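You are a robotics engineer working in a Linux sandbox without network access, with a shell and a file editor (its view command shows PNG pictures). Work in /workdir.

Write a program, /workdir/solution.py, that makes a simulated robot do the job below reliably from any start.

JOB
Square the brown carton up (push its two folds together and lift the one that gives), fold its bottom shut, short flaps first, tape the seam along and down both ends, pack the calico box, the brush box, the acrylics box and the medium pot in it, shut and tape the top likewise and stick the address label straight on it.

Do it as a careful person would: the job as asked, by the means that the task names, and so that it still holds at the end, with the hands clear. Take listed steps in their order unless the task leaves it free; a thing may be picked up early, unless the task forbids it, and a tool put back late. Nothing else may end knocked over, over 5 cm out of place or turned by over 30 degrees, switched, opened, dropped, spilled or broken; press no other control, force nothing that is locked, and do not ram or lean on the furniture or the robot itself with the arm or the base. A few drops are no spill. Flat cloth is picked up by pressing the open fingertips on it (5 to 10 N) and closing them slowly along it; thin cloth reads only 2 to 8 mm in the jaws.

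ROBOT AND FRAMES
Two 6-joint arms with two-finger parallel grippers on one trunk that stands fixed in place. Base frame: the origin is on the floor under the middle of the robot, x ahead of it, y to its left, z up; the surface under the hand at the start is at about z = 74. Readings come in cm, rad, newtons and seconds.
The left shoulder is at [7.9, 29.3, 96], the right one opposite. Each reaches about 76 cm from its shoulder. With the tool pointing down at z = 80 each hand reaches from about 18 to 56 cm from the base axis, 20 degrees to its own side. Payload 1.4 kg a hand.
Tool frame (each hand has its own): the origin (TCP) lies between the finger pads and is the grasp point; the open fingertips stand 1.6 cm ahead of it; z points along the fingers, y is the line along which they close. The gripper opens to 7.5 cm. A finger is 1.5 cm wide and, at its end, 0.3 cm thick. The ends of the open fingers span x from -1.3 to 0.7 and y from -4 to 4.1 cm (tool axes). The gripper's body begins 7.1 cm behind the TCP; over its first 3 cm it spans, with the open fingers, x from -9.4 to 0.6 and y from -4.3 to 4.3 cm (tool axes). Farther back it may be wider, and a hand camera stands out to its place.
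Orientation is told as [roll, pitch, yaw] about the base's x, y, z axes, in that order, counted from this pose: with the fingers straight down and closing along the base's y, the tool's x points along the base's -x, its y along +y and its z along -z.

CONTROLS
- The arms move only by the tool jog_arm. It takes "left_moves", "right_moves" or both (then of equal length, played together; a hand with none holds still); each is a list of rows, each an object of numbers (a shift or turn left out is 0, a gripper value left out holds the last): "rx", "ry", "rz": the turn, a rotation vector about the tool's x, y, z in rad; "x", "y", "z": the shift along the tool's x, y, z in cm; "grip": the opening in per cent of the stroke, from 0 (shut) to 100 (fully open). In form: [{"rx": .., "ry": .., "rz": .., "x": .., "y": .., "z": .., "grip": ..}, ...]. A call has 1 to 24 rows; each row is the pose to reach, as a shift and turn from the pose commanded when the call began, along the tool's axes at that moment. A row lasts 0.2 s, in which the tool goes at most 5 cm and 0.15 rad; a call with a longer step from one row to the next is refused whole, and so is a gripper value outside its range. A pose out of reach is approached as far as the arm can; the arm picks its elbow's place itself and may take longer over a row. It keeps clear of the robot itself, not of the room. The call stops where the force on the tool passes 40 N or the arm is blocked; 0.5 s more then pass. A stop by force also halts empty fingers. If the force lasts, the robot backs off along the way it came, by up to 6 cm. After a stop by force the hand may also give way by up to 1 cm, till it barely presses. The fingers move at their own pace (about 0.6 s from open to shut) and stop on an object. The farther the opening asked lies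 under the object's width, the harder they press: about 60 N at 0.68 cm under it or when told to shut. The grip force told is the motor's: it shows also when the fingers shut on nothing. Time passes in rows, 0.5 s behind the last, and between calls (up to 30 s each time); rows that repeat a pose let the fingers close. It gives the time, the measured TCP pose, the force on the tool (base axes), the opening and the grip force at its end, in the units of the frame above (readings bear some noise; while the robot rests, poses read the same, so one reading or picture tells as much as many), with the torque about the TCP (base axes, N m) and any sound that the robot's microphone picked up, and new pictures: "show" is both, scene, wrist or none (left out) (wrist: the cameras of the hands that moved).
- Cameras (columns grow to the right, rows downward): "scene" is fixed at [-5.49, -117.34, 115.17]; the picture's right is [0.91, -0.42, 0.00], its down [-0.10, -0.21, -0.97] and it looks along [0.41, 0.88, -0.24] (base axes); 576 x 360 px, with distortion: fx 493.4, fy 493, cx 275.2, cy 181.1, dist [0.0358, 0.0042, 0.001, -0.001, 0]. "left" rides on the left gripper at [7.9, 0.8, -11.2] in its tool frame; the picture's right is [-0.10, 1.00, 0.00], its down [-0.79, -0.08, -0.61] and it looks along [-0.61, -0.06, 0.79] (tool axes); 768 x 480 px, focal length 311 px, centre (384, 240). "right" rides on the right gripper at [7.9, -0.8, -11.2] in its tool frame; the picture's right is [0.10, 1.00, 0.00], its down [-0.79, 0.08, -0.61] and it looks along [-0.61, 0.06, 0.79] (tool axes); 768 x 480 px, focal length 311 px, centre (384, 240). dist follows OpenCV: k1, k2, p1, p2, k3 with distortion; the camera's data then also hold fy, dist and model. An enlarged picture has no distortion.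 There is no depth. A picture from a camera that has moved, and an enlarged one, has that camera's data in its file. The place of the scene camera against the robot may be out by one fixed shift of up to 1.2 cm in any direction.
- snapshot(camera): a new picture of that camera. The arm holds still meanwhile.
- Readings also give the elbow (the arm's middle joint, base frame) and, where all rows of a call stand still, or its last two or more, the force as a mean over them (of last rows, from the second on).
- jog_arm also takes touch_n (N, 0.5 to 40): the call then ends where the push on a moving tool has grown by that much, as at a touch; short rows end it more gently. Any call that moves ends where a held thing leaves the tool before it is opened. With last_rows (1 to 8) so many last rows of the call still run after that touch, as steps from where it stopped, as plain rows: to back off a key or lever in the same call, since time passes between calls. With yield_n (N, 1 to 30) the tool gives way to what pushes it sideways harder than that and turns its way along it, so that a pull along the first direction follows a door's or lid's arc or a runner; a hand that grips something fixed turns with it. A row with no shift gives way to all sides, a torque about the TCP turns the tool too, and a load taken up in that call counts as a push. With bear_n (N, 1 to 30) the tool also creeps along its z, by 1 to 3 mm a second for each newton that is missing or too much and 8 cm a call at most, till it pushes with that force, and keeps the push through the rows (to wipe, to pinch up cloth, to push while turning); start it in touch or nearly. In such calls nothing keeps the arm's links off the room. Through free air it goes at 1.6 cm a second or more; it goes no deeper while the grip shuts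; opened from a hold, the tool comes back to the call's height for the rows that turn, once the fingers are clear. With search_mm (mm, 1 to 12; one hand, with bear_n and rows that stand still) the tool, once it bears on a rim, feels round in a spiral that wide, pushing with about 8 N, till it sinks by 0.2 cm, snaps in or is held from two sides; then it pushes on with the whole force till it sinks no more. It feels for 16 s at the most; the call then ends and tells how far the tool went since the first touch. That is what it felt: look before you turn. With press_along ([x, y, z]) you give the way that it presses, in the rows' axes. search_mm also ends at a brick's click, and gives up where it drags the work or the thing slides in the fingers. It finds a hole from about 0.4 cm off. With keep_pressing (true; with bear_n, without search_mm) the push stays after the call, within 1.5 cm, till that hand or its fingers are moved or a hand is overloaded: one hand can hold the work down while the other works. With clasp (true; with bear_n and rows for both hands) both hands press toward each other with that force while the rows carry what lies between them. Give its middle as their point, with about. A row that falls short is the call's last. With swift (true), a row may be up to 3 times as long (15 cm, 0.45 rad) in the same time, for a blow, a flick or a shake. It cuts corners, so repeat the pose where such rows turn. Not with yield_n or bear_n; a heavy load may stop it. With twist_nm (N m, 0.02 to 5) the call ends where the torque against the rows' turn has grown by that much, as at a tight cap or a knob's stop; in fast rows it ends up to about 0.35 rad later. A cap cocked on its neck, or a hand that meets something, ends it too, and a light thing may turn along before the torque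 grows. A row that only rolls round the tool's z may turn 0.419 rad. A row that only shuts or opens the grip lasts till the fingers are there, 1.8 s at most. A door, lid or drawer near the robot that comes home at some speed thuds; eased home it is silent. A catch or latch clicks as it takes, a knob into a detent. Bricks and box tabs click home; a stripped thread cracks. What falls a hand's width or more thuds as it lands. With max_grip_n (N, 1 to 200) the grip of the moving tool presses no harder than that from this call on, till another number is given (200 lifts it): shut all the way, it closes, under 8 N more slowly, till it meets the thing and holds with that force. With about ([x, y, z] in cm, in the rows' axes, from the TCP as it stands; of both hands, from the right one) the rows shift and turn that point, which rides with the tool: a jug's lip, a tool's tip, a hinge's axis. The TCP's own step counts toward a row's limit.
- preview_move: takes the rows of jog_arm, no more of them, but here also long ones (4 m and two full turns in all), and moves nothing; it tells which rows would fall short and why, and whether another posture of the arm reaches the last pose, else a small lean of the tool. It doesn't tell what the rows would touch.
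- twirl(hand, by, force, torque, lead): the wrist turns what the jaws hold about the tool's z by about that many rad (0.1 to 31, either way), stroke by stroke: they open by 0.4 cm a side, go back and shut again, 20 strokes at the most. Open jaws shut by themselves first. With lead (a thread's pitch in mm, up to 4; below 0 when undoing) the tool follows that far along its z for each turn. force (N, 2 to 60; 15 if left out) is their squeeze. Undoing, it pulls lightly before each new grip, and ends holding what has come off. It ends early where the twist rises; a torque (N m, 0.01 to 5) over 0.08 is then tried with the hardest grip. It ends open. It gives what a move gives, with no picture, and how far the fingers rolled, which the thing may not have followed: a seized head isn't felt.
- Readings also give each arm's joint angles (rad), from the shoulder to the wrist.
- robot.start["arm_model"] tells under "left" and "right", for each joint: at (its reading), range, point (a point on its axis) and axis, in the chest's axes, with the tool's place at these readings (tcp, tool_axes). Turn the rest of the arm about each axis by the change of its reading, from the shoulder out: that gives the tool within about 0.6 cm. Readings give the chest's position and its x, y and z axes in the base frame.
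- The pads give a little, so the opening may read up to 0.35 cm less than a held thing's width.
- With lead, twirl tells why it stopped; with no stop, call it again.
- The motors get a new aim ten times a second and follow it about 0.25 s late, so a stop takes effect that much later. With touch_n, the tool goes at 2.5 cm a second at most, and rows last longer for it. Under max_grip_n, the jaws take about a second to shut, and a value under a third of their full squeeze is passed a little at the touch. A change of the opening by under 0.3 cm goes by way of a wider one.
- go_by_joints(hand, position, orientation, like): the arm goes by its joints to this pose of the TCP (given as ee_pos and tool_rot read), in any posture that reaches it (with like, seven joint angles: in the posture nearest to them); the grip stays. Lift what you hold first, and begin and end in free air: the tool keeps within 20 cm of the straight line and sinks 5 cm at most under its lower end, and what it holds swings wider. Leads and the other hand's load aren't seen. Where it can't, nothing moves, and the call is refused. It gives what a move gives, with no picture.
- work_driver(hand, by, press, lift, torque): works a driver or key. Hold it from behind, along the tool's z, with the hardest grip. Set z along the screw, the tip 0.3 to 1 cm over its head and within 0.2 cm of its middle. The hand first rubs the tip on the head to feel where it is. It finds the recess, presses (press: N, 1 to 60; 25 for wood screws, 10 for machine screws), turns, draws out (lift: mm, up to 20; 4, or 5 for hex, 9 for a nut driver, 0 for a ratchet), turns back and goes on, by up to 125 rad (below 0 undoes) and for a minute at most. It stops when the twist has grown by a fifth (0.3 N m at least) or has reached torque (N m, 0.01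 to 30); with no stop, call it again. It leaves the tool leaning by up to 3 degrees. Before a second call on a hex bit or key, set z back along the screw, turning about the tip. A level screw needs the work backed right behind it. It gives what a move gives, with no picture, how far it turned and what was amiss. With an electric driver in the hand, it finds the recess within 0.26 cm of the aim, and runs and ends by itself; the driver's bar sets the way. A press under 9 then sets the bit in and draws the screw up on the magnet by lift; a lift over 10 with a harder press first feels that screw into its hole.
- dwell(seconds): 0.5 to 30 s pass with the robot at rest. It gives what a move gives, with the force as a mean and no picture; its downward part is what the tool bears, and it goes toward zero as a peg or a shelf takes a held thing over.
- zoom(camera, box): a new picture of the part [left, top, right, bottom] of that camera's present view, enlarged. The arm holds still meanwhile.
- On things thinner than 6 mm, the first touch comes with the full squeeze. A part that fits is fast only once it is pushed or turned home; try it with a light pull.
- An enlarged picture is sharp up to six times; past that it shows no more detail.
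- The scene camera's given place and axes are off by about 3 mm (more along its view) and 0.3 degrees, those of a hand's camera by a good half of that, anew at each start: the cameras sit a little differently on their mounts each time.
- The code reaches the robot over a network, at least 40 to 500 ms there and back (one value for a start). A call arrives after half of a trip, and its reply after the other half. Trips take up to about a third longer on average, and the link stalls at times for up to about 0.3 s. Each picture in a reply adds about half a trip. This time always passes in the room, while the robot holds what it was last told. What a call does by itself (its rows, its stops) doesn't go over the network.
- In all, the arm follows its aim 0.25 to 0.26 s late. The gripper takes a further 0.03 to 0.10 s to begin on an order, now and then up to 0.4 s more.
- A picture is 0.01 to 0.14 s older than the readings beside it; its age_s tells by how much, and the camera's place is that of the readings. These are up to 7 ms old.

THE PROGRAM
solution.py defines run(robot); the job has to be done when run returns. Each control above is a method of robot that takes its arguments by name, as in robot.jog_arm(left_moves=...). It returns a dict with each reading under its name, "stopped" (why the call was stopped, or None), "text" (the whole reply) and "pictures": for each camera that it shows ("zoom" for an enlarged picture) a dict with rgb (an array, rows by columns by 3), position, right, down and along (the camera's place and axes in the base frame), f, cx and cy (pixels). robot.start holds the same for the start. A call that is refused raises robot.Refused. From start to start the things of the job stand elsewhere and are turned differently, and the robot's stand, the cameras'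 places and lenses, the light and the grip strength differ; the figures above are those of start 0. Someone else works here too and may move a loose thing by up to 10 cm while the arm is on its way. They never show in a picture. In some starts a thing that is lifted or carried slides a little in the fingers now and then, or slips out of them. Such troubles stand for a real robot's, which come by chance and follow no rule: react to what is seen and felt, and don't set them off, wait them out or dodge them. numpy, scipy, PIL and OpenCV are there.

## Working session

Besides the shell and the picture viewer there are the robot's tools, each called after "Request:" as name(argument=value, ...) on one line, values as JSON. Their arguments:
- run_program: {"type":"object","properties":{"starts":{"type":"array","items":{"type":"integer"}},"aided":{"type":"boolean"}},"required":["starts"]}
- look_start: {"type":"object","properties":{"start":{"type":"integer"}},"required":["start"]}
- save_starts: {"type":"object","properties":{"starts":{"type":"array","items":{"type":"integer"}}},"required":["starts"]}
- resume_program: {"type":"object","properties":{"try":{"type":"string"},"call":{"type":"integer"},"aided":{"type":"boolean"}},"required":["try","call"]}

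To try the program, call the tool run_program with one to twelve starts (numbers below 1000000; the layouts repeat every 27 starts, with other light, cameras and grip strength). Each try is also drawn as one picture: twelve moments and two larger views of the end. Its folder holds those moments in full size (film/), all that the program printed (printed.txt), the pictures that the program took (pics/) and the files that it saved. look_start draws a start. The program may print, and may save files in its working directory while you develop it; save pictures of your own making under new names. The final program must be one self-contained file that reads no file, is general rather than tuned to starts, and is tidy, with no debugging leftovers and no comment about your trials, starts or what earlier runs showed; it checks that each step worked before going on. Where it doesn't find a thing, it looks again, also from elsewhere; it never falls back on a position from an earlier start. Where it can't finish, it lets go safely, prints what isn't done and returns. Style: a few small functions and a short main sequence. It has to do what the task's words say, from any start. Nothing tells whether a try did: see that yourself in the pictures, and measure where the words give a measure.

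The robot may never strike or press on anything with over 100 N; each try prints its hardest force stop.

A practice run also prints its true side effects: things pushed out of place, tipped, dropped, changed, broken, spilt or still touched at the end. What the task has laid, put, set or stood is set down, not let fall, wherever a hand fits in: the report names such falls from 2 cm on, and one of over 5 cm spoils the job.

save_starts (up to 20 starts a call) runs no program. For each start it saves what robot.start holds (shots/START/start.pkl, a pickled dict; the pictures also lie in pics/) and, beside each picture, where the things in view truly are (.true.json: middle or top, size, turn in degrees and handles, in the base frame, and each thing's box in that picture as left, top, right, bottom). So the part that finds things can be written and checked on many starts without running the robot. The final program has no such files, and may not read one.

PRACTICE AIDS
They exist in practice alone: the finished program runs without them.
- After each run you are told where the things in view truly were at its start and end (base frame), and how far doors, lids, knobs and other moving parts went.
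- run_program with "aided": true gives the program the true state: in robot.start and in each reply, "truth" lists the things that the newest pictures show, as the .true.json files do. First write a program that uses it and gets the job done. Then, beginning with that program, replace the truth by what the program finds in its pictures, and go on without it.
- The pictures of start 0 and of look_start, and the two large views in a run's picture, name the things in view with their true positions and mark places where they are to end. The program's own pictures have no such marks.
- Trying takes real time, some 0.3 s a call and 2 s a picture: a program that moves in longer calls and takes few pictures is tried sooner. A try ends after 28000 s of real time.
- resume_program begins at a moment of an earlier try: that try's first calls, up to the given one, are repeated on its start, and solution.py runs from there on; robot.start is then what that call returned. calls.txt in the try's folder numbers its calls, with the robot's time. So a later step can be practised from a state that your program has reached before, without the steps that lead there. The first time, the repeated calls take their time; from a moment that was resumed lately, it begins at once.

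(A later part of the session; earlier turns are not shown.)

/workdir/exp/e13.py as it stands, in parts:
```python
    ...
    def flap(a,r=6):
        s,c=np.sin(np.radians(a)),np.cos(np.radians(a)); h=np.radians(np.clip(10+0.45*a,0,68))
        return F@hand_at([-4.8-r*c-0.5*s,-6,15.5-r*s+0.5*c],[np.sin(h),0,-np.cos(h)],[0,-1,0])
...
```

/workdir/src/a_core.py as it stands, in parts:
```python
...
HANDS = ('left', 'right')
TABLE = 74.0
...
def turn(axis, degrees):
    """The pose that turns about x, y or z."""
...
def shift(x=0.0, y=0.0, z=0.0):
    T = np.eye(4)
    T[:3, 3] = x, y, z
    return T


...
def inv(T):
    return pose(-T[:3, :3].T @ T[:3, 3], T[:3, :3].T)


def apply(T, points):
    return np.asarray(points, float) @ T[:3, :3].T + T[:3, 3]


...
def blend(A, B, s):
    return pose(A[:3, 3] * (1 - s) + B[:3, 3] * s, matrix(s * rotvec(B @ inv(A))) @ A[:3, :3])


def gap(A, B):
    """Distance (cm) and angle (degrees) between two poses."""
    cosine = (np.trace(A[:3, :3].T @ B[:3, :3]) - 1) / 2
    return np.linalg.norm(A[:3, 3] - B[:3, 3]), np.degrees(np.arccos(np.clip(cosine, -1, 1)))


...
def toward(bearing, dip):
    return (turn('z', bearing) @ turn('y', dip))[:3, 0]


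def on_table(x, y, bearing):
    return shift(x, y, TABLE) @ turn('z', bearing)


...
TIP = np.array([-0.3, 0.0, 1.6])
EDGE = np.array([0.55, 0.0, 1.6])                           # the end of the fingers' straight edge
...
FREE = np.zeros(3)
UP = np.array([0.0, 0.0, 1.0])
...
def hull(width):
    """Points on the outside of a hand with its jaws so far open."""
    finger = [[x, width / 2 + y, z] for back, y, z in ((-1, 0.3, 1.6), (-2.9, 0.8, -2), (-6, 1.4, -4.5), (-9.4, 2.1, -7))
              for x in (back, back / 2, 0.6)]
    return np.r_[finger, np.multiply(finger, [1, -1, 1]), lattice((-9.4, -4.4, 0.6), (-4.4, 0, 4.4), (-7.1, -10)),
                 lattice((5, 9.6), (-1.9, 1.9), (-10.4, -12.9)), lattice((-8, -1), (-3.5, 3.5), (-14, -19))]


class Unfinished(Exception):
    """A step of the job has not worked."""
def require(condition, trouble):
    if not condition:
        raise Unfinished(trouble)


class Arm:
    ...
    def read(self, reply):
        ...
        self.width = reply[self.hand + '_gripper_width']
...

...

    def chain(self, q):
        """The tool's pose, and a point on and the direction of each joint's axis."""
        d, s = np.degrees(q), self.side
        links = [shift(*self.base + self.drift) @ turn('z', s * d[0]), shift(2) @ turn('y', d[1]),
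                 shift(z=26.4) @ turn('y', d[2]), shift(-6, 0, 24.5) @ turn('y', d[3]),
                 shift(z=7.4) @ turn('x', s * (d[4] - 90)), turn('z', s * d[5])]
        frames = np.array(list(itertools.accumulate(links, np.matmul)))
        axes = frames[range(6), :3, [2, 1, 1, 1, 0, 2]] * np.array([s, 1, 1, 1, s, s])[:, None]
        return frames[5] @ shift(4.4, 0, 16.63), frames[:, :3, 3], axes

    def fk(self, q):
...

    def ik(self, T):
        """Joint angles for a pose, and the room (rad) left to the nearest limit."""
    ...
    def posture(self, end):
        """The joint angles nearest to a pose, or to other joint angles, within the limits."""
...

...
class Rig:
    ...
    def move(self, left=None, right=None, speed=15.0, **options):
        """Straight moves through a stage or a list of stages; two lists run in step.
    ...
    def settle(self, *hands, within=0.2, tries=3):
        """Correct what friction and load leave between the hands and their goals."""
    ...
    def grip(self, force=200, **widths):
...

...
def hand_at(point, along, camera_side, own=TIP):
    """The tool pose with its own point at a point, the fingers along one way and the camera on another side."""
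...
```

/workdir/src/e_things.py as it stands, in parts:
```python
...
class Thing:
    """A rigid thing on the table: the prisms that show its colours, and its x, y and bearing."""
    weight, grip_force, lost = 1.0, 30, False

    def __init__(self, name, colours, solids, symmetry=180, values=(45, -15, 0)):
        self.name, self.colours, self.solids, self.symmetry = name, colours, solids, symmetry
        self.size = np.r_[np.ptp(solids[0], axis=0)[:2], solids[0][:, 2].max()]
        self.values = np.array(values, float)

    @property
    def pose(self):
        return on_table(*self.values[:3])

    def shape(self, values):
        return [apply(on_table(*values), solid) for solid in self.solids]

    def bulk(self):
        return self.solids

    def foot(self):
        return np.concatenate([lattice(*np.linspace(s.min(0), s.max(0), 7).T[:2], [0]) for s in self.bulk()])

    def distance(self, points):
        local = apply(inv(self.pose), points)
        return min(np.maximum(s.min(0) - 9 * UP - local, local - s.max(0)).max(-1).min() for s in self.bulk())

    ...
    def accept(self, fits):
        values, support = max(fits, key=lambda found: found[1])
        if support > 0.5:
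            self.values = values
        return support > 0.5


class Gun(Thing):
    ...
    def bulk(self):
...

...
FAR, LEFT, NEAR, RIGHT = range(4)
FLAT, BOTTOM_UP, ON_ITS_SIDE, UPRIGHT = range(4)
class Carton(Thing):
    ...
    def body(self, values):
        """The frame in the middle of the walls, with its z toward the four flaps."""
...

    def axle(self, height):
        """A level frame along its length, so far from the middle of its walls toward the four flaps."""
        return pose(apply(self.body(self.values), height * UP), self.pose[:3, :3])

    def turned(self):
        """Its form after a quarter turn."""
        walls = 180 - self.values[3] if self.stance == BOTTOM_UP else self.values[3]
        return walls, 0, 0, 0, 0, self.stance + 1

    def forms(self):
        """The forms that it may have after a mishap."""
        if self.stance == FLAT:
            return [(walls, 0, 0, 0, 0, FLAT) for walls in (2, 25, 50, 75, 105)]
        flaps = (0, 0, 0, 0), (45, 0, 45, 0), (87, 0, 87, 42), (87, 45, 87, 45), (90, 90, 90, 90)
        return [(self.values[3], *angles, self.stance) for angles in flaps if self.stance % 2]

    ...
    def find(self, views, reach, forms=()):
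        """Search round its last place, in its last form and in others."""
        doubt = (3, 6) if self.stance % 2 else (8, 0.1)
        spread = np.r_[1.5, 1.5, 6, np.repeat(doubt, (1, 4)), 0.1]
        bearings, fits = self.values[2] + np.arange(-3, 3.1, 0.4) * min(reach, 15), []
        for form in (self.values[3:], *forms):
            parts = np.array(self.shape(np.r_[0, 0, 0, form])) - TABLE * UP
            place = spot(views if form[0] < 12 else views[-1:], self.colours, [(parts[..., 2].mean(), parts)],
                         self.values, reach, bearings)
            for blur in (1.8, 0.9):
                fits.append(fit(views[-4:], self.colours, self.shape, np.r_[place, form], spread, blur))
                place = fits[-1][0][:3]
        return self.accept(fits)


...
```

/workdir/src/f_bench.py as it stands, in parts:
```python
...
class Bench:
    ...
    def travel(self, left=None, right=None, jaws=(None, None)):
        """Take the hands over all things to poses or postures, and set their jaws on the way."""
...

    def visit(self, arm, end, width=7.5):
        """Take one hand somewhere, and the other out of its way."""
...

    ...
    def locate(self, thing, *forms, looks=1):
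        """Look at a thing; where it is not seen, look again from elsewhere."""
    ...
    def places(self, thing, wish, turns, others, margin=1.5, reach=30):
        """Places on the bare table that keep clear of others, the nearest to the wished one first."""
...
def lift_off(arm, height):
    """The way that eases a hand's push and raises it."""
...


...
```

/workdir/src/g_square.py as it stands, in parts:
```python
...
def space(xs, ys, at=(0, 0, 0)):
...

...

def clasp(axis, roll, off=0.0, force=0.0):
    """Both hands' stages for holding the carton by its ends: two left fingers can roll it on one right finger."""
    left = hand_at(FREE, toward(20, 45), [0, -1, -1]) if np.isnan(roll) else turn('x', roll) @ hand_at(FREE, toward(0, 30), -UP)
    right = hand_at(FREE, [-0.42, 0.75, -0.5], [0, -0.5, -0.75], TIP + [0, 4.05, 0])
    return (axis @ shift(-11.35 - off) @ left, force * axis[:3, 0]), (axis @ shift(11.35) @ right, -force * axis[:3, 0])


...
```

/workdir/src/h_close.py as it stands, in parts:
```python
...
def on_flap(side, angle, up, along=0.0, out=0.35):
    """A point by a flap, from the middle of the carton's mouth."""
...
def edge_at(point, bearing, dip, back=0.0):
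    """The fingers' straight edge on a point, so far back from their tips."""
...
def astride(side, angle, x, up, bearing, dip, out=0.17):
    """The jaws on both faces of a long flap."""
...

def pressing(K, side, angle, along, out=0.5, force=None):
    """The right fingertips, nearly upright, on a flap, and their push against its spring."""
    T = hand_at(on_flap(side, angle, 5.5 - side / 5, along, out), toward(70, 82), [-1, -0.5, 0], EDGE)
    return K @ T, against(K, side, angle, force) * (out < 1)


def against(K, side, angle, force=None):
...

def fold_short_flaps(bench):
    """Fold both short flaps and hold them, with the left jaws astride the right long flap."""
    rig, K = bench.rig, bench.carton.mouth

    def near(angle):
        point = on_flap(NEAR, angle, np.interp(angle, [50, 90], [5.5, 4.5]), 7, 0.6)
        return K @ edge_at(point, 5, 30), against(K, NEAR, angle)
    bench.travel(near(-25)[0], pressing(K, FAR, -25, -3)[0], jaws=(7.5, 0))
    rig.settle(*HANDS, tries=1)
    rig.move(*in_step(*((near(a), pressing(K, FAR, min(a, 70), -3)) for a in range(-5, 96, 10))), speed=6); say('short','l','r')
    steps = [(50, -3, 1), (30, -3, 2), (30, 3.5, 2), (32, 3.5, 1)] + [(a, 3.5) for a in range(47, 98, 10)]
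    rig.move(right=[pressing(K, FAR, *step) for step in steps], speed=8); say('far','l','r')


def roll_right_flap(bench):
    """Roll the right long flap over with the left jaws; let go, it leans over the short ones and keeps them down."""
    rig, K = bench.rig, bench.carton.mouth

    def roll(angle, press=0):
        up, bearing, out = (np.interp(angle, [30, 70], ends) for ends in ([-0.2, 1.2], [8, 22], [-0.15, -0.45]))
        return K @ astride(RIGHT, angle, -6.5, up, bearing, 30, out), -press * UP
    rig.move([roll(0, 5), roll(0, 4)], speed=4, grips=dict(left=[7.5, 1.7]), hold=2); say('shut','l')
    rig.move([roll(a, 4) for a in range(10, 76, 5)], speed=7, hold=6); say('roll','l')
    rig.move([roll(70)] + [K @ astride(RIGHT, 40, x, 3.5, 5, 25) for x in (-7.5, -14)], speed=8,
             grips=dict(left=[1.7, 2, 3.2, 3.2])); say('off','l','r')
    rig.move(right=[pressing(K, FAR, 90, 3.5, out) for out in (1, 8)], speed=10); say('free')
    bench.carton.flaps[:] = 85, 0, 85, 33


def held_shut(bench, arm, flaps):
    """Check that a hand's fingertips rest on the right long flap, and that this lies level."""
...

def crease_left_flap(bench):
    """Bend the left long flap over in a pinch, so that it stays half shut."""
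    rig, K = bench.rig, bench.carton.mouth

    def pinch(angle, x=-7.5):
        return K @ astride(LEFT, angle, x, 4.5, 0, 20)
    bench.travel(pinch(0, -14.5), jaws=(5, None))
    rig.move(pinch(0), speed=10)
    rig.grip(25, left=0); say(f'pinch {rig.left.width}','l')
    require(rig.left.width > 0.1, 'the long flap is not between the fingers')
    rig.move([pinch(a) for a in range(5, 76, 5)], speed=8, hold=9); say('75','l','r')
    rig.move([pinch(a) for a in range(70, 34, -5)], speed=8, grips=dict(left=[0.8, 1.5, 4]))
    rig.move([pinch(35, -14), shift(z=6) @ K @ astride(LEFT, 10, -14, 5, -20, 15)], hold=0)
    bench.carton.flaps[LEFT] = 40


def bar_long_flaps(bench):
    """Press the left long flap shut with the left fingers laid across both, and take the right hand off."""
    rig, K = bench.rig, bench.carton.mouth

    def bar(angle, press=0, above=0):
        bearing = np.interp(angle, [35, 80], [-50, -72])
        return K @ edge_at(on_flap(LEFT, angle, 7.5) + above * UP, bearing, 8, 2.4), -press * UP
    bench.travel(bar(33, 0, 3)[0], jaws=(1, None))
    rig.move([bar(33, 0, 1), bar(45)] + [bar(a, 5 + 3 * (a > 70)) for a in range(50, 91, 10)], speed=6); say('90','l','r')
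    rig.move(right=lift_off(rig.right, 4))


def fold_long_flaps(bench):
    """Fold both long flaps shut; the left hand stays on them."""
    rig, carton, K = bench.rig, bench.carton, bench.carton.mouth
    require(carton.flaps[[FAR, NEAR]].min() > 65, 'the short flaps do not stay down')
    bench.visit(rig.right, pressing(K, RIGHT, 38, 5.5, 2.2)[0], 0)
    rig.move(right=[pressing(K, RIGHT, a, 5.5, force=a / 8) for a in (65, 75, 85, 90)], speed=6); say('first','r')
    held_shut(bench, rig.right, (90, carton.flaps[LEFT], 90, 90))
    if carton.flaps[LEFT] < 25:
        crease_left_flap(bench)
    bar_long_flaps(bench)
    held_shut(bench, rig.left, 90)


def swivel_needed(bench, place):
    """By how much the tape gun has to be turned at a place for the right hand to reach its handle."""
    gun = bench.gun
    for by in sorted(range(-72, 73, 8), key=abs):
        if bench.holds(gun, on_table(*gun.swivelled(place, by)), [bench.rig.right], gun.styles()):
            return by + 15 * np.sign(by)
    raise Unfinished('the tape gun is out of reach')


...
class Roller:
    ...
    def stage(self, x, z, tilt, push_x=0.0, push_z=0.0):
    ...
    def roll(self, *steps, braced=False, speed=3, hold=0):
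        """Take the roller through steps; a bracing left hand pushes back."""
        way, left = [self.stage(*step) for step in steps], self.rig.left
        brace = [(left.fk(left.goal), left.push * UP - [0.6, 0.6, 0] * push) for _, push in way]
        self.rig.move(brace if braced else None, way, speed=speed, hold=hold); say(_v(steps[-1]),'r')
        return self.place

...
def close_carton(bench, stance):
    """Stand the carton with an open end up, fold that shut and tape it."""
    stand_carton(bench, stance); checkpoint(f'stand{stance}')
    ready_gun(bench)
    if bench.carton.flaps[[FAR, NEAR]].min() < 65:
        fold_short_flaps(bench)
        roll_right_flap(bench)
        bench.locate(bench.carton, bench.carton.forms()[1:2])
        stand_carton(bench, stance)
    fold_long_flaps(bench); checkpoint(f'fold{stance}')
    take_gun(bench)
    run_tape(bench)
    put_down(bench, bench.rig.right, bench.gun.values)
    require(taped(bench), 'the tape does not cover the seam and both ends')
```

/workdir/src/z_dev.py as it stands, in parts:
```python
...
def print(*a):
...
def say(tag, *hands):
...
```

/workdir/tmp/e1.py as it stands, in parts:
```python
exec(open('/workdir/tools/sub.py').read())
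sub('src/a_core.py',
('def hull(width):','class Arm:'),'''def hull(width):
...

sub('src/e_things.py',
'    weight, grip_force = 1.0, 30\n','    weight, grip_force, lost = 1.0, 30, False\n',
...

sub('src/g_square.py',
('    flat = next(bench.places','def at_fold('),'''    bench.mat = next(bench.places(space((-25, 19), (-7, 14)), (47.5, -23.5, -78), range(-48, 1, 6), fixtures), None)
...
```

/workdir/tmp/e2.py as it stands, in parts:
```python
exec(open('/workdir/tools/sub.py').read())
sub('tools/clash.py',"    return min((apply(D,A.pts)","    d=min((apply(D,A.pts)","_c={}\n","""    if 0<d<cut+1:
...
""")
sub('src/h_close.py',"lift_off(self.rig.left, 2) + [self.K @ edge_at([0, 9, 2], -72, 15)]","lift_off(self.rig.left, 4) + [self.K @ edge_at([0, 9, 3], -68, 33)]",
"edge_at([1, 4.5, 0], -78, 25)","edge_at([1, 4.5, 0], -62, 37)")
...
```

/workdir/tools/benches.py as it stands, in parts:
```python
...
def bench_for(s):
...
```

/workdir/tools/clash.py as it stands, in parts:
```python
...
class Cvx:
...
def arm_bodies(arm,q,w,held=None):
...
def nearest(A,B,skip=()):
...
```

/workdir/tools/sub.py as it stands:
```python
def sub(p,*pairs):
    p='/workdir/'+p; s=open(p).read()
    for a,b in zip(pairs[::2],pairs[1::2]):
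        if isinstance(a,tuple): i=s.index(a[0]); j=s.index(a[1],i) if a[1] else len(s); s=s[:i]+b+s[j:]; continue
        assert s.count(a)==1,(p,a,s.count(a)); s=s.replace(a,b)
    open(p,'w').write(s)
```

```bash
cd /workdir && cp -r src bak/src_083 && python3 - <<'E'
exec(open('tools/sub.py').read())
sub('src/a_core.py', '''    def chain(self, q):''', '''    @property
    def lag(self):
        return gap(self.pose, self.fk(self.goal))[0]

    def bracing(self, way, share=0.6):
        """Stages in which the hand stays and meets a share of the other hand's sideways push along a way."""
        return [(self.fk(self.goal), self.push * UP - [share, share, 0] * push) for _, push in way]

    def chain(self, q):''')
sub('src/e_things.py', "if support > 0.5:", "if support > 0.6:", "return support > 0.5", "return support > 0.6",
 "(87, 0, 87, 42), (87, 45, 87, 45)", "(85, 0, 85, 30), (87, 45, 87, 45)", "doubt = (3, 6)", "doubt = (3, 8)")
sub('src/g_square.py', ("def clasp(axis", None), '''def clasp(axis, roll, off=0.0, aside=0.0, force=0.0):
    """Both hands' stages for holding the carton by its ends: two left fingers can roll it on one right finger."""
    left = shift(-11.35 - off) @ turn('x', roll) @ hand_at(FREE, toward(0, 30), -UP)
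    right = hand_at([11.35, -aside, 0], [-0.42, 0.75, -0.5], [0, -0.5, -0.75], TIP + [0, 4.05, 0])
    return (axis @ left, force * axis[:3, 0]), (axis @ right, -force * axis[:3, 0])


def in_step(*pairs):
    return map(list, zip(*pairs))


def turn_carton(bench):
    """Lift the carton, turn its upper side away from the robot, and set it down where it is to stand."""
    rig, carton, form = bench.rig, bench.carton, bench.carton.values[3:]
    pivot = 1.5 * (carton.stance == ON_ITS_SIDE)
    start = carton.axle(pivot)
    bench.travel(*(T for T, _ in clasp(start, 45, 3, 6)), jaws=(5.5, 1))
    rig.move(*clasp(start, 45, 2))
    rig.settle(*HANDS, tries=1)
    rig.move(*in_step(clasp(start, 45), clasp(start, 45, force=6)), speed=4, grips=dict(right=[1, 7.5, 7.5])); say('clasp','l','r')
    require(max(rig.left.lag, rig.right.lag) < 2.2, 'the carton is not clasped')
    carton.values = np.r_[bench.stand, carton.turned()]
    end = carton.axle(pivot)
    high = [shift(z=TABLE + 16.5 - axis[2, 3]) @ axis for axis in (start, end)]
    rig.move(*in_step(*(clasp(blend(*high, s), 45 - 90 * s, force=6) for s in np.linspace(0, 1, 10)),
                      clasp(end, -45, force=6)), speed=8); say('down','l','r')
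    rig.move(*in_step(clasp(end, -45), clasp(end, -45, 2), clasp(end, -45, 3, 9)), speed=6,
             grips=dict(right=[7.5, 7.5, 1, 1, 1]))
    bench.locate(carton, [form])


def pinch_flap(bench, T):
    rig = bench.rig
    bench.visit(rig.left, T @ shift(z=-7), 4.5)
    rig.move(T, speed=10)
    rig.grip(25, left=0); say(f'pinch {rig.left.width}','l')
    require(rig.left.width > 0.1, 'the long flap is not between the fingers')


def drag_carton(bench):
    """Draw the carton by a long flap to where it is to stand."""
    rig, carton = bench.rig, bench.carton
    grasp = astride(LEFT, carton.flaps[LEFT], -4, 5.3, 0, 35)
    pinch_flap(bench, carton.mouth @ grasp)
    carton.values[:3] = bench.stand
    rig.move(carton.mouth @ grasp, speed=7)
    rig.settle('left'); say('dragged','l')
    rig.grip(left=4.5)
    rig.move(carton.mouth @ grasp @ shift(z=-7))
    bench.locate(carton)


def stand_carton(bench, stance):
    """Bring the carton into a stance on the place where it is to stand."""
    carton = bench.carton
    for _ in range(6):
        astray = carton.flaps[LEFT] < 70 and np.any(np.greater(gap(carton.pose, on_table(*bench.stand)), (2.5, 7)))
        hemmed_in = bench.label.distance(apply(clasp(carton.axle(0), 45, 3)[0][0], hull(5.5))) < 3
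        if astray and (hemmed_in or carton.stance == stance):
            drag_carton(bench)
        elif carton.stance < stance:
            turn_carton(bench)
        else:
            return
    raise Unfinished('the carton does not stand as it should')
''')
sub('src/h_close.py', ("def pressing(K", "def roll_right_flap"), '''def against(K, side, angle):
    """The push that folds a flap, and in the end pins the carton down."""
    return K[:3, :3] @ (np.interp(angle, [0, 20, 50, 90], [0, 4, 4.5, 0]) * toward(90 * side + 180, 0)
                        - np.interp(angle, [0, 50, 90], [0, 2, 8]) * UP)


def pressing(K, side, angle, out=0.5):
    """The right fingertips, nearly upright, on the far or the right flap, and their push."""
    point = on_flap(side, angle, *{FAR: (6, 3.5), RIGHT: (4.9, 5.5)}[side], out)
    return K @ hand_at(point, toward(70, 82), [-1, -0.5, 0], EDGE), against(K, side, angle) * (out < 1)


def fold_far_flap(bench):
    """Fold the far short flap with the right hand, which stays on it, while the left one backs the carton."""
    rig, K = bench.rig, bench.carton.mouth
    back = K @ edge_at(on_flap(NEAR, 0, 0, -3.5), 5, 30)
    bench.travel(back @ shift(z=-3), pressing(K, FAR, -25)[0], jaws=(0, 0))
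    rig.settle(*HANDS, tries=1)
    rig.move(back, pressing(K, FAR, 0), speed=6, hold=0)
    way = [pressing(K, FAR, angle) for angle in range(15, 96, 10)]
    rig.move(rig.left.bracing(way, 0.9), way, speed=5); say('far','l','r')
    require(rig.right.lag < 2.5, 'the far flap is not folded')


def fold_near_flap(bench):
    """Fold the near short flap with one left finger, the jaws astride the right long flap."""
    rig, K = bench.rig, bench.carton.mouth
    way = [(K @ edge_at(on_flap(NEAR, angle, np.interp(angle, [50, 90], [5.5, 4.5]), 7, 0.6), 5, 30),
            0.7 * against(K, NEAR, angle)) for angle in range(-25, 96, 10)]
    rig.move([rig.left.pose @ shift(z=-3.5), way[0]], grips=dict(left=7.5))
    rig.move(way, rig.right.bracing(way), speed=6); say('near','l','r')
    require(rig.left.lag < 2.5, 'the near flap is not folded')


''', "pressing(K, FAR, 90, 3.5, out)", "pressing(K, FAR, 90, out)", "85, 0, 85, 33", "85, 0, 85, 28",
("def crease_left_flap", "def bar_long_flaps"), '''def fold_long_flaps(bench):
    """Hold the carton by its left long flap and press the right one shut; then crease the left one."""
    rig, flaps, K = bench.rig, bench.carton.flaps, bench.carton.mouth

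    def pinch(angle, x=-7.5):
        return K @ astride(LEFT, angle, x, 4.5, 0, 20), FREE
    require(flaps[[FAR, NEAR]].min() > 65, 'the short flaps do not stay down')
    pinch_flap(bench, pinch(flaps[LEFT])[0])
    rig.move((pinch(flaps[LEFT])[0], -5 * UP), hold=0)
    bench.visit(rig.right, pressing(K, RIGHT, flaps[RIGHT], 2.2)[0], 0)
    rig.move(right=[pressing(K, RIGHT, angle) for angle in np.linspace(flaps[RIGHT], 92, 6)[1:]], speed=6); say('first','l','r')
    rig.move([pinch(angle) for angle in np.linspace(flaps[LEFT], 75, 15)], speed=8, hold=9); say('75','l','r')
    rig.move([pinch(angle) for angle in range(70, 34, -5)], speed=8, grips=dict(left=[0.8, 1.5, 4]))
    rig.move([pinch(35, -14), shift(z=6) @ K @ astride(LEFT, 10, -14, 5, -20, 15)], hold=0)
    held_shut(bench, rig.right, (90, 38, 90, 90))


''', ("    rig.move(right=lift_off(rig.right, 4))", "def swivel_needed"), '''    rig.move(right=lift_off(rig.right, 4))
    held_shut(bench, rig.left, 90)


''', '''        way, left = [self.stage(*step) for step in steps], self.rig.left
        brace = [(left.fk(left.goal), left.push * UP - [0.6, 0.6, 0] * push) for _, push in way]
        self.rig.move(brace if braced else None,''', '''        way = [self.stage(*step) for step in steps]
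        self.rig.move(self.rig.left.bracing(way) if braced else None,''',
"        fold_short_flaps(bench)\n", "        fold_far_flap(bench)\n        fold_near_flap(bench)\n",
"    fold_long_flaps(bench); checkpoint", "    fold_long_flaps(bench)\n    bar_long_flaps(bench); checkpoint")
E
./go end; ./dryall 1 15 5 10
```

```text
08:35:44
set_walls blockl n=3: 15: -0.5 F13, 5: -0.1 F13, 1: 0.9 F13
pinch_flap>visit>T lK n=2: 1: 0.0 j4-beam, 5: 1.7 j4-beam
drag_carton>pinch_flap lK n=1: 1: -0.5 j4-beam
stand_carton>drag_carton lK n=3: 1: -3.4 j4-beam, 5: -3.4 j4-beam, 15: -3.4 j4-beam
stand_carton>drag_carton LR n=3: 5: 1.8 j5-upper, 15: 2.2 j5-upper, 1: 3.1 j5-upper
look_at>visit>T LR n=3: 5: 1.3 motor-upper, 15: 1.9 motor-upper, 1: 2.6 motor-upper
look_at>visit>T lK n=3: 1: -2.0 elbow-trunk, 5: -1.5 elbow-trunk, 15: -1.1 elbow-trunk
stand_carton>turn_carton>T lK n=4: 1: 1.7 j4-beam, 5: 2.0 j4-beam, 10: 2.1 j4-beam
lean fold_far_flap right n=4: 1: -20 , 10: -16 , 15: -16 
close_carton>fold_near_flap LR n=4: 10: 0.9 finB-elbow, 5: 1.0 finB-elbow, 1: 1.1 finB-elbow
close_carton>roll_right_flap LR n=4: 15: 3.2 body-elbow, 5: 3.2 body-upper, 1: 3.3 finB-cam
lean roll_right_flap right n=4: 1: -14 , 5: -10 , 10: -10 
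close_carton>bar_long_flaps>T LR n=4: 15: 1.8 tipB-stalk, 10: 1.9 tipB-stalk, 1: 2.0 tipA-body
close_carton>bar_long_flaps LR n=4: 1: 2.2 tipA-body, 5: 2.2 tipA-body, 10: 2.2 tipA-body
roll_to>roll LR n=4: 1: 3.1 tipA-groller, 5: 3.1 tipA-groller, 10: 3.1 tipA-groller
lean along_seam left n=4: 1: -13 , 5: -10 , 15: -10 
run_tape>along_seam LR n=4: 1: 3.1 tipA-groller, 5: 3.1 tipA-groller, 10: 3.1 tipA-groller
down_near_end>roll rK n=4: 1: 2.0 motor-trunk, 5: 2.0 motor-trunk, 10: 2.0 motor-trunk
lean down_near_end left n=1: 1: -9 
roll_to>roll rK n=4: 1: 2.0 motor-trunk, 5: 2.0 motor-trunk, 10: 2.0 motor-trunk
roll blockl n=4: 1: 0.9 F16, 5: 0.9 F16, 15: 0.9 F16
stand_carton>turn_carton lK n=4: 1: 2.0 j4-beam, 5: 2.2 j4-beam, 10: 2.4 j4-beam
stand_carton>turn_carton lE n=1: 1: 0.4 cam-calic0
stick_label LR n=3: 1: 3.3 tipA-finA, 15: 3.3 tipA-finA, 5: 3.4 tipA-finA
push_folds>follow lE n=1: 5: 0.2 body-addre1
take>visit>T LR n=2: 5: 0.5 finB-j5, 10: 2.9 finB-j5
pack>take rE n=1: 5: 0.5 finA-acryl0
pack_goods>pack>lower_in>swing LR n=1: 5: 3.5 finB-j5
take>visit>T rK n=1: 5: 2.3 finA-beam
pack>take rK n=1: 5: 1.8 finA-beam
pack_goods>pack>lower_in>swing rK n=1: 5: 2.2 body-beam
lean pinch_flap left n=1: 15: -19 
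```

```bash
cd /workdir && cat tools/body.py tools/clash.py | head -70; cat > tmp/t.py <<'E'
exec(open('/workdir/tools/benches.py').read())
for f in('body','clash'): exec(open(f'/workdir/tools/{f}.py').read())
import builtins
for s in (1,3,5,11,15,17,23,26):
    b=bench_for(max(s,0)); fixtures=[b.label,b.gun]
    mats=b.places(space((-27,19),(-7,13)),(47.5,-22.5,-78),range(-48,7,6),fixtures)
    mat=max(itertools.islice(mats,200),key=lambda p:min(p[0],47)); stand=next(b.places(space((-6,16),(-7,12)),(45.7,-15,-42),[0],[b.label]))
    c=b.carton; c0=c.values[:3].copy()
    use=c0 if not np.any(np.greater(gap(c.pose,on_table(*mat)),(3,8))) else mat
    c.values=np.r_[apply(on_table(*use),[-7.5,0,0])[:2],use[2]-3,90,0,0,0,0,0]
    A=c.axle(0); L=b.rig.left; R=b.rig.right
    o=[]; E={f'l{i}':(Cvx(x if i==0 else np.r_[x,x*[1,1,0]]),b.label.pose) for i,x in enumerate(b.label.bulk())}
    for dip,y,z in((30,0,0),(38,0,0),(38,-1.5,0),(38,0,2),(38,-1.5,2),(30,-1.5,3)):
            d=[nearest(arm_bodies(L,L.posture(A@shift(-11.35-off,y,z)@turn('x',45)@hand_at(FREE,toward(0,dip),-UP)),5.5),E) for off in(0,3)]
            o.append(f'| {min(d)[0]:.1f} {min(d)[1]} ik{L.ik(A@shift(-11.35,y,z)@turn("x",45)@hand_at(FREE,toward(0,dip),-UP))[1]:.2f}')
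    builtins.print(s,*o)
E
python3 tmp/t.py
```

```text
# boxes (frame index, lo, hi) of the arm; frames: 0 J1,1 upper,2 fore,3 J4,4 J5,5 J6,6 tool
def frames_of(hand,q):
    s=1 if hand=='right' else -1; d=np.degrees(q)
    links=[shift(6,-30*s,96)@turn('z',s*d[0]),shift(2)@turn('y',d[1]),shift(z=26.4)@turn('y',d[2]),shift(-6,0,24.5)@turn('y',d[3]),shift(z=7.4)@turn('x',s*(d[4]-90)),turn('z',s*d[5]),shift(4.4,0,16.63)]
    return list(itertools.accumulate(links,np.matmul))
def corners(lo,hi): return np.array([[a,b,c] for a in(lo[0],hi[0]) for b in(lo[1],hi[1]) for c in(lo[2],hi[2])],float)
def cyl(axis,c,r,a,b):
    o=[]
    for t in np.arange(10)*np.pi/5:
        for e in(a,b):
            p=np.array(c,float); p[axis]=e; p[(axis+1)%3]+=r*np.cos(t); p[(axis+2)%3]+=r*np.sin(t); o.append(p)
    return np.array(o)
def tool_parts(hand,w):
    s=1 if hand=='left' else -1; h=w/2
    tipp=np.r_[corners((-1.0,h,1.7),(0.6,h+.3,1.7)),corners((-2.9,h,-2),(0.6,h+.8,-2))]
    base=np.r_[corners((-2.9,h,-2),(0.6,h+.8,-2)),corners((-9.2,h,-7.1),(0.6,h+2.1,-6.3))]
    return dict(tipA=tipp,tipB=tipp*[1,-1,1],finA=base,finB=base*[1,-1,1],body=corners((-9.4,-4.4,-10),(0.6,4.4,-7.1)),motor=cyl(2,(-4.4,0,0),2.95,-19.5,-10),
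      cam=corners((7.1,0.8*s-1.1,-12.9),(9.6,0.8*s+1.1,-10.4)),stalk=corners((-2,0.4*s-.8,-12),(8,0.4*s+.8,-11)))
def parts(hand,q,w):
    f=frames_of(hand,q)
    P=dict(upper=apply(f[1],corners((-3.2,-4,-3),(3.2,4,29.5))),fore=apply(f[2],corners((-8.6,-2.8,2),(-3.4,2.8,22))),elbow=apply(f[2],corners((-8.6,-4,-3),(3,4,6))),
      j4=apply(f[3],cyl(1,(0,0,0),3.1,-3.6,3.6)),j5=apply(f[3],cyl(0,(0,0,7.4),3.1,-9,-3)),br=apply(f[3],corners((-7,-3.5,-1),(0,3.5,5))))
    P.update({k:apply(f[6],v) for k,v in tool_parts(hand,w).items()}); return P
def draw_parts(im,v,P,col=(0,255,0)):
    for p in P.values(): cv2.polylines(im,[cv2.convexHull(v.project(p).astype(np.int32))],True,col,1,cv2.LINE_AA)
from scipy.spatial import ConvexHull
class Cvx:
    def __init__(s,P,step=1.2):
        P=np.array(P,float); h=ConvexHull(P); s.eq=np.unique(h.equations.round(4),axis=0); pts=[P[h.vertices]]
        E={}
        for f,e in zip(h.simplices,h.equations):
            for a,b in((0,1),(1,2),(0,2)): E.setdefault(tuple(sorted((f[a],f[b]))),[]).append(e)
        for (a,b),e in E.items():
            if len(e)==2 and abs(e[0][:3]@e[1][:3])>0.999: continue
            n=int(np.linalg.norm(P[a]-P[b])/step); pts.append(np.linspace(P[a],P[b],n+2)[1:-1])
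        s.pts=np.concatenate(pts); s.c=P.mean(0); s.r=np.linalg.norm(P-s.c,axis=1).max(); s.P=P
def cdist(A,TA,B,TB,cut=4):
    D=inv(TB)@TA
    d=np.linalg.norm(apply(D,A.c)-B.c)-A.r-B.r
    if d>cut: return d
    d=min((apply(D,A.pts)@B.eq[:,:3].T+B.eq[:,3]).max(1).min(),(apply(inv(D),B.pts)@A.eq[:,:3].T+A.eq[:,3]).max(1).min())
    if 0<d<cut+1:
        a,b=apply(D,A.P)-B.c,B.P-B.c; M=np.r_[np.c_[a.T,-b.T],[np.r_[np.ones(len(a)),np.zeros(len(b))]*1e3],[np.r_[np.zeros(len(a)),np.ones(len(b))]*1e3]]
        d=nnls(M,np.array([0,0,0,1e3,1e3]),maxiter=500)[1]
    return d
from scipy.optimize import nnls
_c={}
LINKS=dict(upper=(1,corners((-3.2,-4,-3),(3.2,4,29.5))),fore=(2,corners((-8.6,-2.8,2),(-3.4,2.8,22))),elbow=(2,corners((-8.6,-4,-3),(3,4,6))),j4=(3,cyl(1,(0,0,0),3.1,-3.6,3.6)),j5=(3,cyl(0,(0,0,7.4),3.1,-9,-3)),br=(3,corners((-7,-3.5,-1),(0,3.5,5))))
LINKS={k:(i,Cvx(p)) for k,(i,p) in LINKS.items()}
GUNP={k:Cvx(p) for k,p in dict(ghandle=corners((-15.35,-2.8,1),(-3.4,-.6,4.8)),groll=cyl(2,(3.7,1,0),5.3,0,5.8),groller=cyl(2,(14.15,-5.05,0),1.2,0.2,5.3),gplate=np.array([[x,y,z] for x,y in((-3.8,2.8),(-3.8,-2.4),(14,-5.4),(12.5,-2.3)) for z in(0,.3)])).items()}
def arm_bodies(arm,q,w,held=None):
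    f=[shift(*arm.drift)@a for a in frames_of(arm.hand,q)]; key=(arm.hand,round(w,1))
    if key not in _c: _c[key]={k:Cvx(p) for k,p in tool_parts(arm.hand,w).items()}
    B={k:(c,f[i]) for k,(i,c) in LINKS.items()}; B.update({k:(c,f[6]) for k,c in _c[key].items()})
    if held is not None: B.update({k:(c,f[6]@held) for k,c in GUNP.items()})
    return B
TRUNK={'trunk':(Cvx(cyl(2,(0,0,0),6,60,135)),np.eye(4)),'beam':(Cvx(corners((-4,-36,80),(11,36,90))),np.eye(4))}
def nearest(A,B,skip=()):
    return min(((cdist(*a,*b),ka,kb) for ka,a in A.items() if ka not in skip for kb,b in B.items()),default=(99,'',''))
def lowest(A,skip=()): return min((apply(T,c.P)[:,2].min()-74,k,'table') for k,(c,T) in A.items() if k not in skip)
_W={}
def carton_bodies(K,up=(0,0),down=(0,0)):
    # K: centre of the walls, x along the length, z toward 'up' flaps; (short,long) angles
    B={}
    for n,a,half,wid in(('far',0,11.35,7.5),('lft',90,7.85,11),('near',180,11.35,7.5),('rgt',270,7.85,11)):
        if wid not in _W: _W[wid]=Cvx(corners((-.35,-wid,-4.8),(0,wid,4.8))),Cvx(corners((-.35,-wid+.3,0),(0,wid-.3,7.3)))
        T=K@turn('z',a)@shift(half); B['w'+n]=(_W[wid][0],T)
        B['u'+n]=(_W[wid][1],T@shift(z=4.8)@turn('y',-up[wid>8])); B['d'+n]=(_W[wid][1],T@turn('x',180)@shift(z=4.8)@turn('y',-down[wid>8]))
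    return B
def truth_bodies(T):
1 | -0.8 cam ik0.56 | 0.0 cam ik0.71 | 0.7 cam ik0.68 | 1.8 cam ik0.78 | 2.2 cam ik0.75 | 1.3 cam ik0.63
3 | 2.0 cam ik0.69 | 3.7 cam ik0.81 | 4.7 cam ik0.77 | 4.8 stalk ik0.88 | 5.2 cam ik0.83 | 4.5 cam ik0.75
5 | -0.9 cam ik0.77 | 0.0 cam ik0.87 | 0.7 cam ik0.83 | 1.8 cam ik0.92 | 2.1 cam ik0.89 | 1.3 cam ik0.82
11 | -0.9 cam ik0.62 | 0.1 cam ik0.75 | 1.0 cam ik0.71 | 1.8 cam ik0.82 | 2.4 cam ik0.78 | 1.3 cam ik0.68
15 | -0.9 cam ik0.52 | -0.2 cam ik0.55 | -0.2 cam ik0.55 | 1.8 cam ik0.55 | 1.8 cam ik0.55 | 1.3 cam ik0.53
17 | 1.7 cam ik0.67 | 3.3 cam ik0.80 | 4.3 cam ik0.77 | 4.4 cam ik0.87 | 4.8 cam ik0.84 | 4.0 cam ik0.73
23 | 3.0 cam ik0.51 | 4.1 cam ik0.67 | 5.2 cam ik0.64 | 4.2 cam ik0.74 | 5.7 cam ik0.72 | 4.0 cam ik0.59
26 | 4.6 cam ik0.56 | 6.0 finA ik0.72 | 7.2 finA ik0.70 | 6.8 finA ik0.79 | 7.9 finA ik0.77 | 6.6 cam ik0.64
```

```bash
cd /workdir && cat > tmp/t.py <<'E'
exec(open('/workdir/tools/benches.py').read())
import builtins
for s in (1,10,4,15):
    b=bench_for(s); c=b.carton; R=b.rig.right;L=b.rig.left;o=[]
    for y,z in((0,7.85),(0,12.4),(0,16.5),(2.5,13.4),(2.5,16.5),(1.5,16.5)):
        A=on_table(45.7,-15,-42)@shift(0,y,z); T=clasp(A,-45)[1][0]; U=R.fk(R.posture(T))
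        o.append(f'| {R.ik(T)[1]:.2f} lean {gap(T,U)[1]:.0f} x {apply(inv(A)@U,hull(7.5)[hull(7.5)[:,2]<-3])[:,0].min()-11.35:.1f}')
    builtins.print(s,*o)
E
python3 tmp/t.py
```

```text
1 | 0.26 lean 0 x 1.6 | 0.14 lean 0 x 1.6 | -0.23 lean 1 x 1.4 | -0.28 lean 1 x 1.4 | -0.44 lean 3 x 1.2 | -0.35 lean 3 x 1.2
10 | 0.47 lean 0 x 1.6 | 0.40 lean 0 x 1.6 | 0.25 lean 0 x 1.6 | 0.26 lean 0 x 1.6 | 0.10 lean 0 x 1.6 | 0.19 lean 0 x 1.6
4 | 0.47 lean 0 x 1.6 | 0.40 lean 0 x 1.6 | 0.25 lean 0 x 1.6 | 0.23 lean 0 x 1.6 | 0.05 lean 0 x 1.6 | 0.15 lean 0 x 1.6
15 | 0.48 lean 0 x 1.6 | 0.47 lean 0 x 1.6 | 0.32 lean 0 x 1.6 | 0.36 lean 0 x 1.6 | 0.24 lean 0 x 1.6 | 0.31 lean 0 x 1.6
```

```bash
cd /workdir && python3 - <<'E'
exec(open('tools/sub.py').read())
sub('src/e_things.py', ("    def axle(", "    def turned"), '''    def axle(self, pivot):
        """A level frame along its length through a point of its body."""
        return pose(apply(self.body(self.values), pivot), self.pose[:3, :3])

''')
sub('src/g_square.py', "toward(0, 30), -UP)", "toward(0, 38), -UP)", "    pivot = 1.5 * (carton.stance == ON_ITS_SIDE)\n", "    pivot = {FLAT: (0, 2.5, 1), BOTTOM_UP: (0, 0, 0), ON_ITS_SIDE: (0, 0, 1.5)}[carton.stance]\n",
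("    for _ in range(6):\n        astray", "        else:\n            return"), '''    for _ in range(6):
        if carton.stance < stance:
            turn_carton(bench)
        elif carton.flaps[LEFT] < 70 and np.any(np.greater(gap(carton.pose, on_table(*bench.stand)), (2.5, 7))):
            drag_carton(bench)
''')
sub('src/h_close.py', ("    way = [(K @ edge_at(on_flap(NEAR", "    rig.move(way, rig.right"), '''
    def plough(angle):
        up, bearing = (np.interp(angle, [20, 90], ends) for ends in ([5.5, 4.5], [-4, 5]))
        return K @ edge_at(on_flap(NEAR, angle, up, 7.2, 0.6), bearing, 30), 0.7 * against(K, NEAR, angle)
    way = [plough(angle) for angle in range(-15, 96, 10)]
    rig.move([rig.left.pose @ shift(z=-3), way[0]], grips=dict(left=6.5))
''', "left=[7.5, 1.7]", "left=[6.5, 1.7]")
E
./go end; ./dryall 1 15 5 10 | grep -v 'roll\b\|along_seam\|near_end\|take\|pack'
```

```text
08:38:05
set_walls blockl n=3: 15: -0.5 F13, 5: -0.1 F13, 1: 0.9 F13
lean fold_far_flap right n=4: 1: -20 , 10: -16 , 15: -16 
close_carton>fold_near_flap LR n=4: 5: 1.6 finB-elbow, 10: 1.6 finB-elbow, 15: 1.7 finB-elbow
close_carton>roll_right_flap LR n=4: 15: 3.2 body-elbow, 5: 3.2 body-upper, 1: 3.3 finB-cam
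lean roll_right_flap right n=4: 1: -14 , 5: -10 , 10: -10 
close_carton>bar_long_flaps>T LR n=4: 15: 1.8 tipB-stalk, 10: 1.9 tipB-stalk, 1: 2.0 tipA-body
close_carton>bar_long_flaps LR n=4: 1: 2.2 tipA-body, 5: 2.2 tipA-body, 10: 2.2 tipA-body
stick_label LR n=3: 1: 3.3 tipA-finA, 15: 3.3 tipA-finA, 5: 3.4 tipA-finA
push_folds>follow lE n=1: 5: 0.2 body-addre1
```

```bash
cd /workdir && python3 - <<'E'
exec(open('tools/sub.py').read())
sub('src/h_close.py', '''        up, bearing = (np.interp(angle, [20, 90], ends) for ends in ([5.5, 4.5], [-4, 5]))
        return K @ edge_at(on_flap(NEAR, angle, up, 7.2, 0.6), bearing, 30), 0.7 * against(K, NEAR, angle)
    way = [plough(angle) for angle in range(-15, 96, 10)]
''', '''    way = [(K @ edge_at(on_flap(NEAR, angle, 4.8, 7.2, 0.6), angle / 10 - 4, 30), 0.8 * against(K, NEAR, angle))
           for angle in range(-15, 96, 10)]
''', '''
    def plough(angle):
''', '', '''    point = on_flap(side, angle, *{FAR: (6, 3.5), RIGHT: (4.9, 5.5)}[side], out)
    return K @ hand_at(point, toward(70, 82), [-1, -0.5, 0], EDGE), against''', '''    up, along, camera_side = {FAR: (6, 3.5, 175), RIGHT: (4.9, 5.5, 207)}[side]
    T = hand_at(on_flap(side, angle, up, along, out), toward(70, 82), toward(camera_side, 0), EDGE)
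    return K @ T, against''')
E
./go end; ./dryall 1 10 | grep 'fold\|flap'; ./go bottom 'runs/083_start*/ck_square.pkl' nodry; grep 'checkpoint square' runs/083*/out.txt
```

```text
08:39:41
lean fold_far_flap right n=2: 1: -16 , 10: -13 
close_carton>fold_near_flap LR n=1: 1: 2.8 finB-elbow
close_carton>roll_right_flap LR n=2: 1: 2.7 finB-cam, 10: 2.9 body-cam
lean roll_right_flap right n=1: 1: -11 
close_carton>bar_long_flaps>T LR n=2: 10: 1.9 tipB-stalk, 1: 2.0 tipA-body
close_carton>bar_long_flaps LR n=2: 1: 2.2 tipA-body, 10: 2.2 tipA-body
08:40:23
runs/083_start1/out.txt:== checkpoint square at call 65, 177 s, real 142
runs/083_start10/out.txt:== checkpoint square at call 78, 229 s, real 169
```

```bash
cd /workdir && ./go end
```

```text
08:40:30
```

Request:
run_program(starts=[1,10], aided=true)

```text
start 1: the program ran to its end; ended at 347 s after 123 calls; force stops 0; side effects: none; picture: runs/084_start1/film.png
truly, at the start (base frame, cm): brown carton middle [52.3, -15.9, 74.2], turned -78.0 degrees; calico box middle [35.0, -1.7, 75.8], turned 29.0 degrees; brown carton inside top [48.1, -16.8, 81.8], turned -78.0 degrees; brush box middle [35.4, 5.4, 75.0], turned 13.0 degrees; acrylics box middle [26.8, 19.9, 75.7], turned -138.0 degrees; medium pot middle [38.7, 26.0, 75.9], turned -125.0 degrees; address label middle [45.8, 15.9, 81.5], turned -57.0 degrees; brown carton left bottom flap middle [43.5, -14.2, 74.8], turned to 0.0 degrees (shut 90.0, open 0.0); brown carton front bottom flap middle [43.8, -17.7, 74.2], turned to 0.0 degrees (shut 90.0, open 0.0); brown carton left wall middle [51.5, -12.5, 74.8], turned to 2.0 degrees (shut 90.0, open 0.0); brown carton back bottom flap middle [47.0, -32.4, 75.1], turned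 to 0.0 degrees (shut 90.0, open 0.0); label feeder middle [49.0, 17.9, 77.7], turned -57.0 degrees; brown carton left top flap middle [59.6, -10.8, 74.8], turned to 0.0 degrees (shut 90.0, open 0.0); brown carton right bottom flap middle [48.1, -35.7, 74.4], turned to -0.0 degrees (shut 90.0, open 0.0); brown carton front top flap middle [60.7, -14.1, 74.2], turned to 0.0 degrees (shut 90.0, open 0.0); brown carton back wall middle [55.4, -30.6, 75.1], turned to 178.0 degrees (shut 90.0, open 0.0)
truly, at the end (base frame, cm): brown carton middle [47.5, -18.2, 86.4], turned 23.0 degrees; calico box middle [29.4, 11.8, 75.8], turned 29.0 degrees; brown carton inside top [44.4, -11.2, 90.6], turned 23.0 degrees; brush box middle [35.4, 5.4, 75.0], turned 13.0 degrees; acrylics box middle [26.8, 19.9, 75.7], turned -138.0 degrees; medium pot middle [38.7, 26.0, 75.9], turned -125.0 degrees; address label middle [45.8, 15.9, 81.5], turned -57.0 degrees; brown carton left bottom flap middle [37.8, -14.9, 94.6], turned to 1.3 degrees (shut 90.0, open 0.0); brown carton left wall middle [37.7, -14.9, 86.4], turned to 62.2 degrees (shut 90.0, open 0.0); brown carton front bottom flap middle [47.5, -18.2, 95.0], turned to 1.1 degrees (shut 90.0, open 0.0); brown carton left top flap middle [37.7, -14.9, 78.2], turned to 0.0 degrees (shut 90.0, open 0.0); brown carton back bottom flap middle [48.4, -2.9, 95.0], turned to -1.1 degrees (shut 90.0, open 0.0); brown carton back wall middle [48.5, -2.9, 86.4], turned to 117.8 degrees (shut 90.0, open 0.0); brown carton front top flap middle [47.5, -18.2, 77.8], turned to 0.3 degrees (shut 90.0, open 0.0); label feeder middle [49.0, 17.9, 77.7], turned -57.0 degrees; brown carton right bottom flap middle [58.2, -6.2, 94.6], turned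 to 1.1 degrees (shut 90.0, open 0.0)
truly, parts that move: brown carton left bottom flap turns from 90 (shut) to 0 (open) degrees: 0 at the start, 0 to 1.5 on the way, 1.3 at the end; brown carton front bottom flap turns from 90 (shut) to 0 (open) degrees: 0 at the start, 0 to 1.1 on the way, 1.1 at the end; brown carton left wall turns from 90 (shut) to 0 (open) degrees: 2 at the start, 2 to 135 on the way, 62.2 at the end; brown carton back bottom flap turns from 90 (shut) to 0 (open) degrees: 0 at the start, -1.4 to 0 on the way, -1.1 at the end; brown carton left top flap turns from 90 (shut) to 0 (open) degrees: 0 at the start, 0 to 0 on the way, 0 at the end; brown carton right bottom flap turns from 90 (shut) to 0 (open) degrees: -0 at the start, -0 to 3.5 on the way, 1.1 at the end; brown carton front top flap turns from 90 (shut) to 0 (open) degrees: 0 at the start, -0.2 to 1.5 on the way, 0.3 at the end; brown carton back wall turns from 90 (shut) to 0 (open) degrees: 178 at the start, 45 to 178 on the way, 117.8 at the end

start 10: the program ran to its end; ended at 382 s after 125 calls; force stops 0; side effects: kit carton back bottom is still touched; picture: runs/084_start10/film.png
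truly, at the start (base frame, cm): brown carton middle [49.7, -22.2, 74.2], turned -78.0 degrees; calico box middle [43.6, -5.1, 75.8], turned 3.0 degrees; brown carton inside top [45.6, -23.0, 81.8], turned -78.0 degrees; brush box middle [44.4, 0.4, 75.0], turned 13.0 degrees; acrylics box middle [33.1, 7.5, 75.7], turned 5.0 degrees; medium pot middle [53.3, 13.7, 75.9], turned 61.0 degrees; address label middle [60.4, 4.8, 81.5], turned -70.0 degrees; brown carton left bottom flap middle [41.0, -20.4, 74.8], turned to 0.0 degrees (shut 90.0, open 0.0); brown carton front bottom flap middle [41.3, -23.9, 74.2], turned to 0.0 degrees (shut 90.0, open 0.0); brown carton left wall middle [49.0, -18.7, 74.8], turned to 2.0 degrees (shut 90.0, open 0.0); brown carton back bottom flap middle [44.3, -38.6, 75.1], turned to 0.0 degrees (shut 90.0, open 0.0); brown carton right bottom flap middle [45.4, -42.0, 74.4], turned to -0.0 degrees (shut 90.0, open 0.0); brown carton left top flap middle [57.1, -17.1, 74.8], turned to 0.0 degrees (shut 90.0, open 0.0); brown carton back wall middle [52.7, -36.9, 75.1], turned to 178.0 degrees (shut 90.0, open 0.0); brown carton front top flap middle [58.2, -20.4, 74.2], turned to 0.0 degrees (shut 90.0, open 0.0); label feeder middle [64.0, 6.1, 77.7], turned -70.0 degrees
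truly, at the end (base frame, cm): brown carton middle [35.2, -26.7, 74.6], turned -48.0 degrees; calico box middle [37.0, 15.7, 75.8], turned 2.0 degrees; brush box middle [36.6, 23.1, 75.0], turned 15.0 degrees; acrylics box middle [33.1, 7.5, 75.7], turned 5.0 degrees; medium pot middle [53.3, 13.7, 75.9], turned 61.0 degrees; address label middle [60.4, 4.8, 81.5], turned -70.0 degrees; brown carton back wall middle [31.5, -29.3, 89.3], turned to 96.8 degrees (shut 90.0, open 0.0); brown carton back top flap middle [37.5, -23.6, 91.8], turned to 0.1 degrees (shut 90.0, open 0.0); brown carton back bottom flap middle [25.6, -35.1, 86.8], turned to 0.8 degrees (shut 90.0, open 0.0); used round brush middle [24.1, 46.7, 84.1], turned -45.0 degrees; used flat brush middle [25.1, 47.0, 84.6], turned -45.0 degrees; used filbert brush middle [25.2, 48.2, 83.6], turned -45.0 degrees; brown carton left wall middle [26.0, -19.7, 80.4], turned to 83.2 degrees (shut 90.0, open 0.0); brown carton left top flap middle [31.6, -14.2, 82.8], turned to -0.1 degrees (shut 90.0, open 0.0); brown brush pot middle [23.3, 48.8, 80.2], turned -45.0 degrees; brown carton left bottom flap middle [20.4, -25.3, 78.0], turned to 1.3 degrees (shut 90.0, open 0.0)
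truly, parts that move: brown carton left bottom flap turns from 90 (shut) to 0 (open) degrees: 0 at the start, 0 to 1.4 on the way, 1.3 at the end; brown carton front bottom flap turns from 90 (shut) to 0 (open) degrees: 0 at the start, 0 to 1.3 on the way, 1.3 at the end; brown carton left wall turns from 90 (shut) to 0 (open) degrees: 2 at the start, 2 to 135 on the way, 83.2 at the end; brown carton back bottom flap turns from 90 (shut) to 0 (open) degrees: 0 at the start, 0 to 0.8 on the way, 0.8 at the end; brown carton right bottom flap turns from 90 (shut) to 0 (open) degrees: -0 at the start, -0 to -0 on the way, -0 at the end; brown carton left top flap turns from 90 (shut) to 0 (open) degrees: 0 at the start, -0.1 to 0 on the way, -0.1 at the end; brown carton back wall turns from 90 (shut) to 0 (open) degrees: 178 at the start, 45 to 178 on the way, 96.8 at the end; brown carton front top flap turns from 90 (shut) to 0 (open) degrees: 0 at the start, 0 to 0.8 on the way, 0.8 at the end
```

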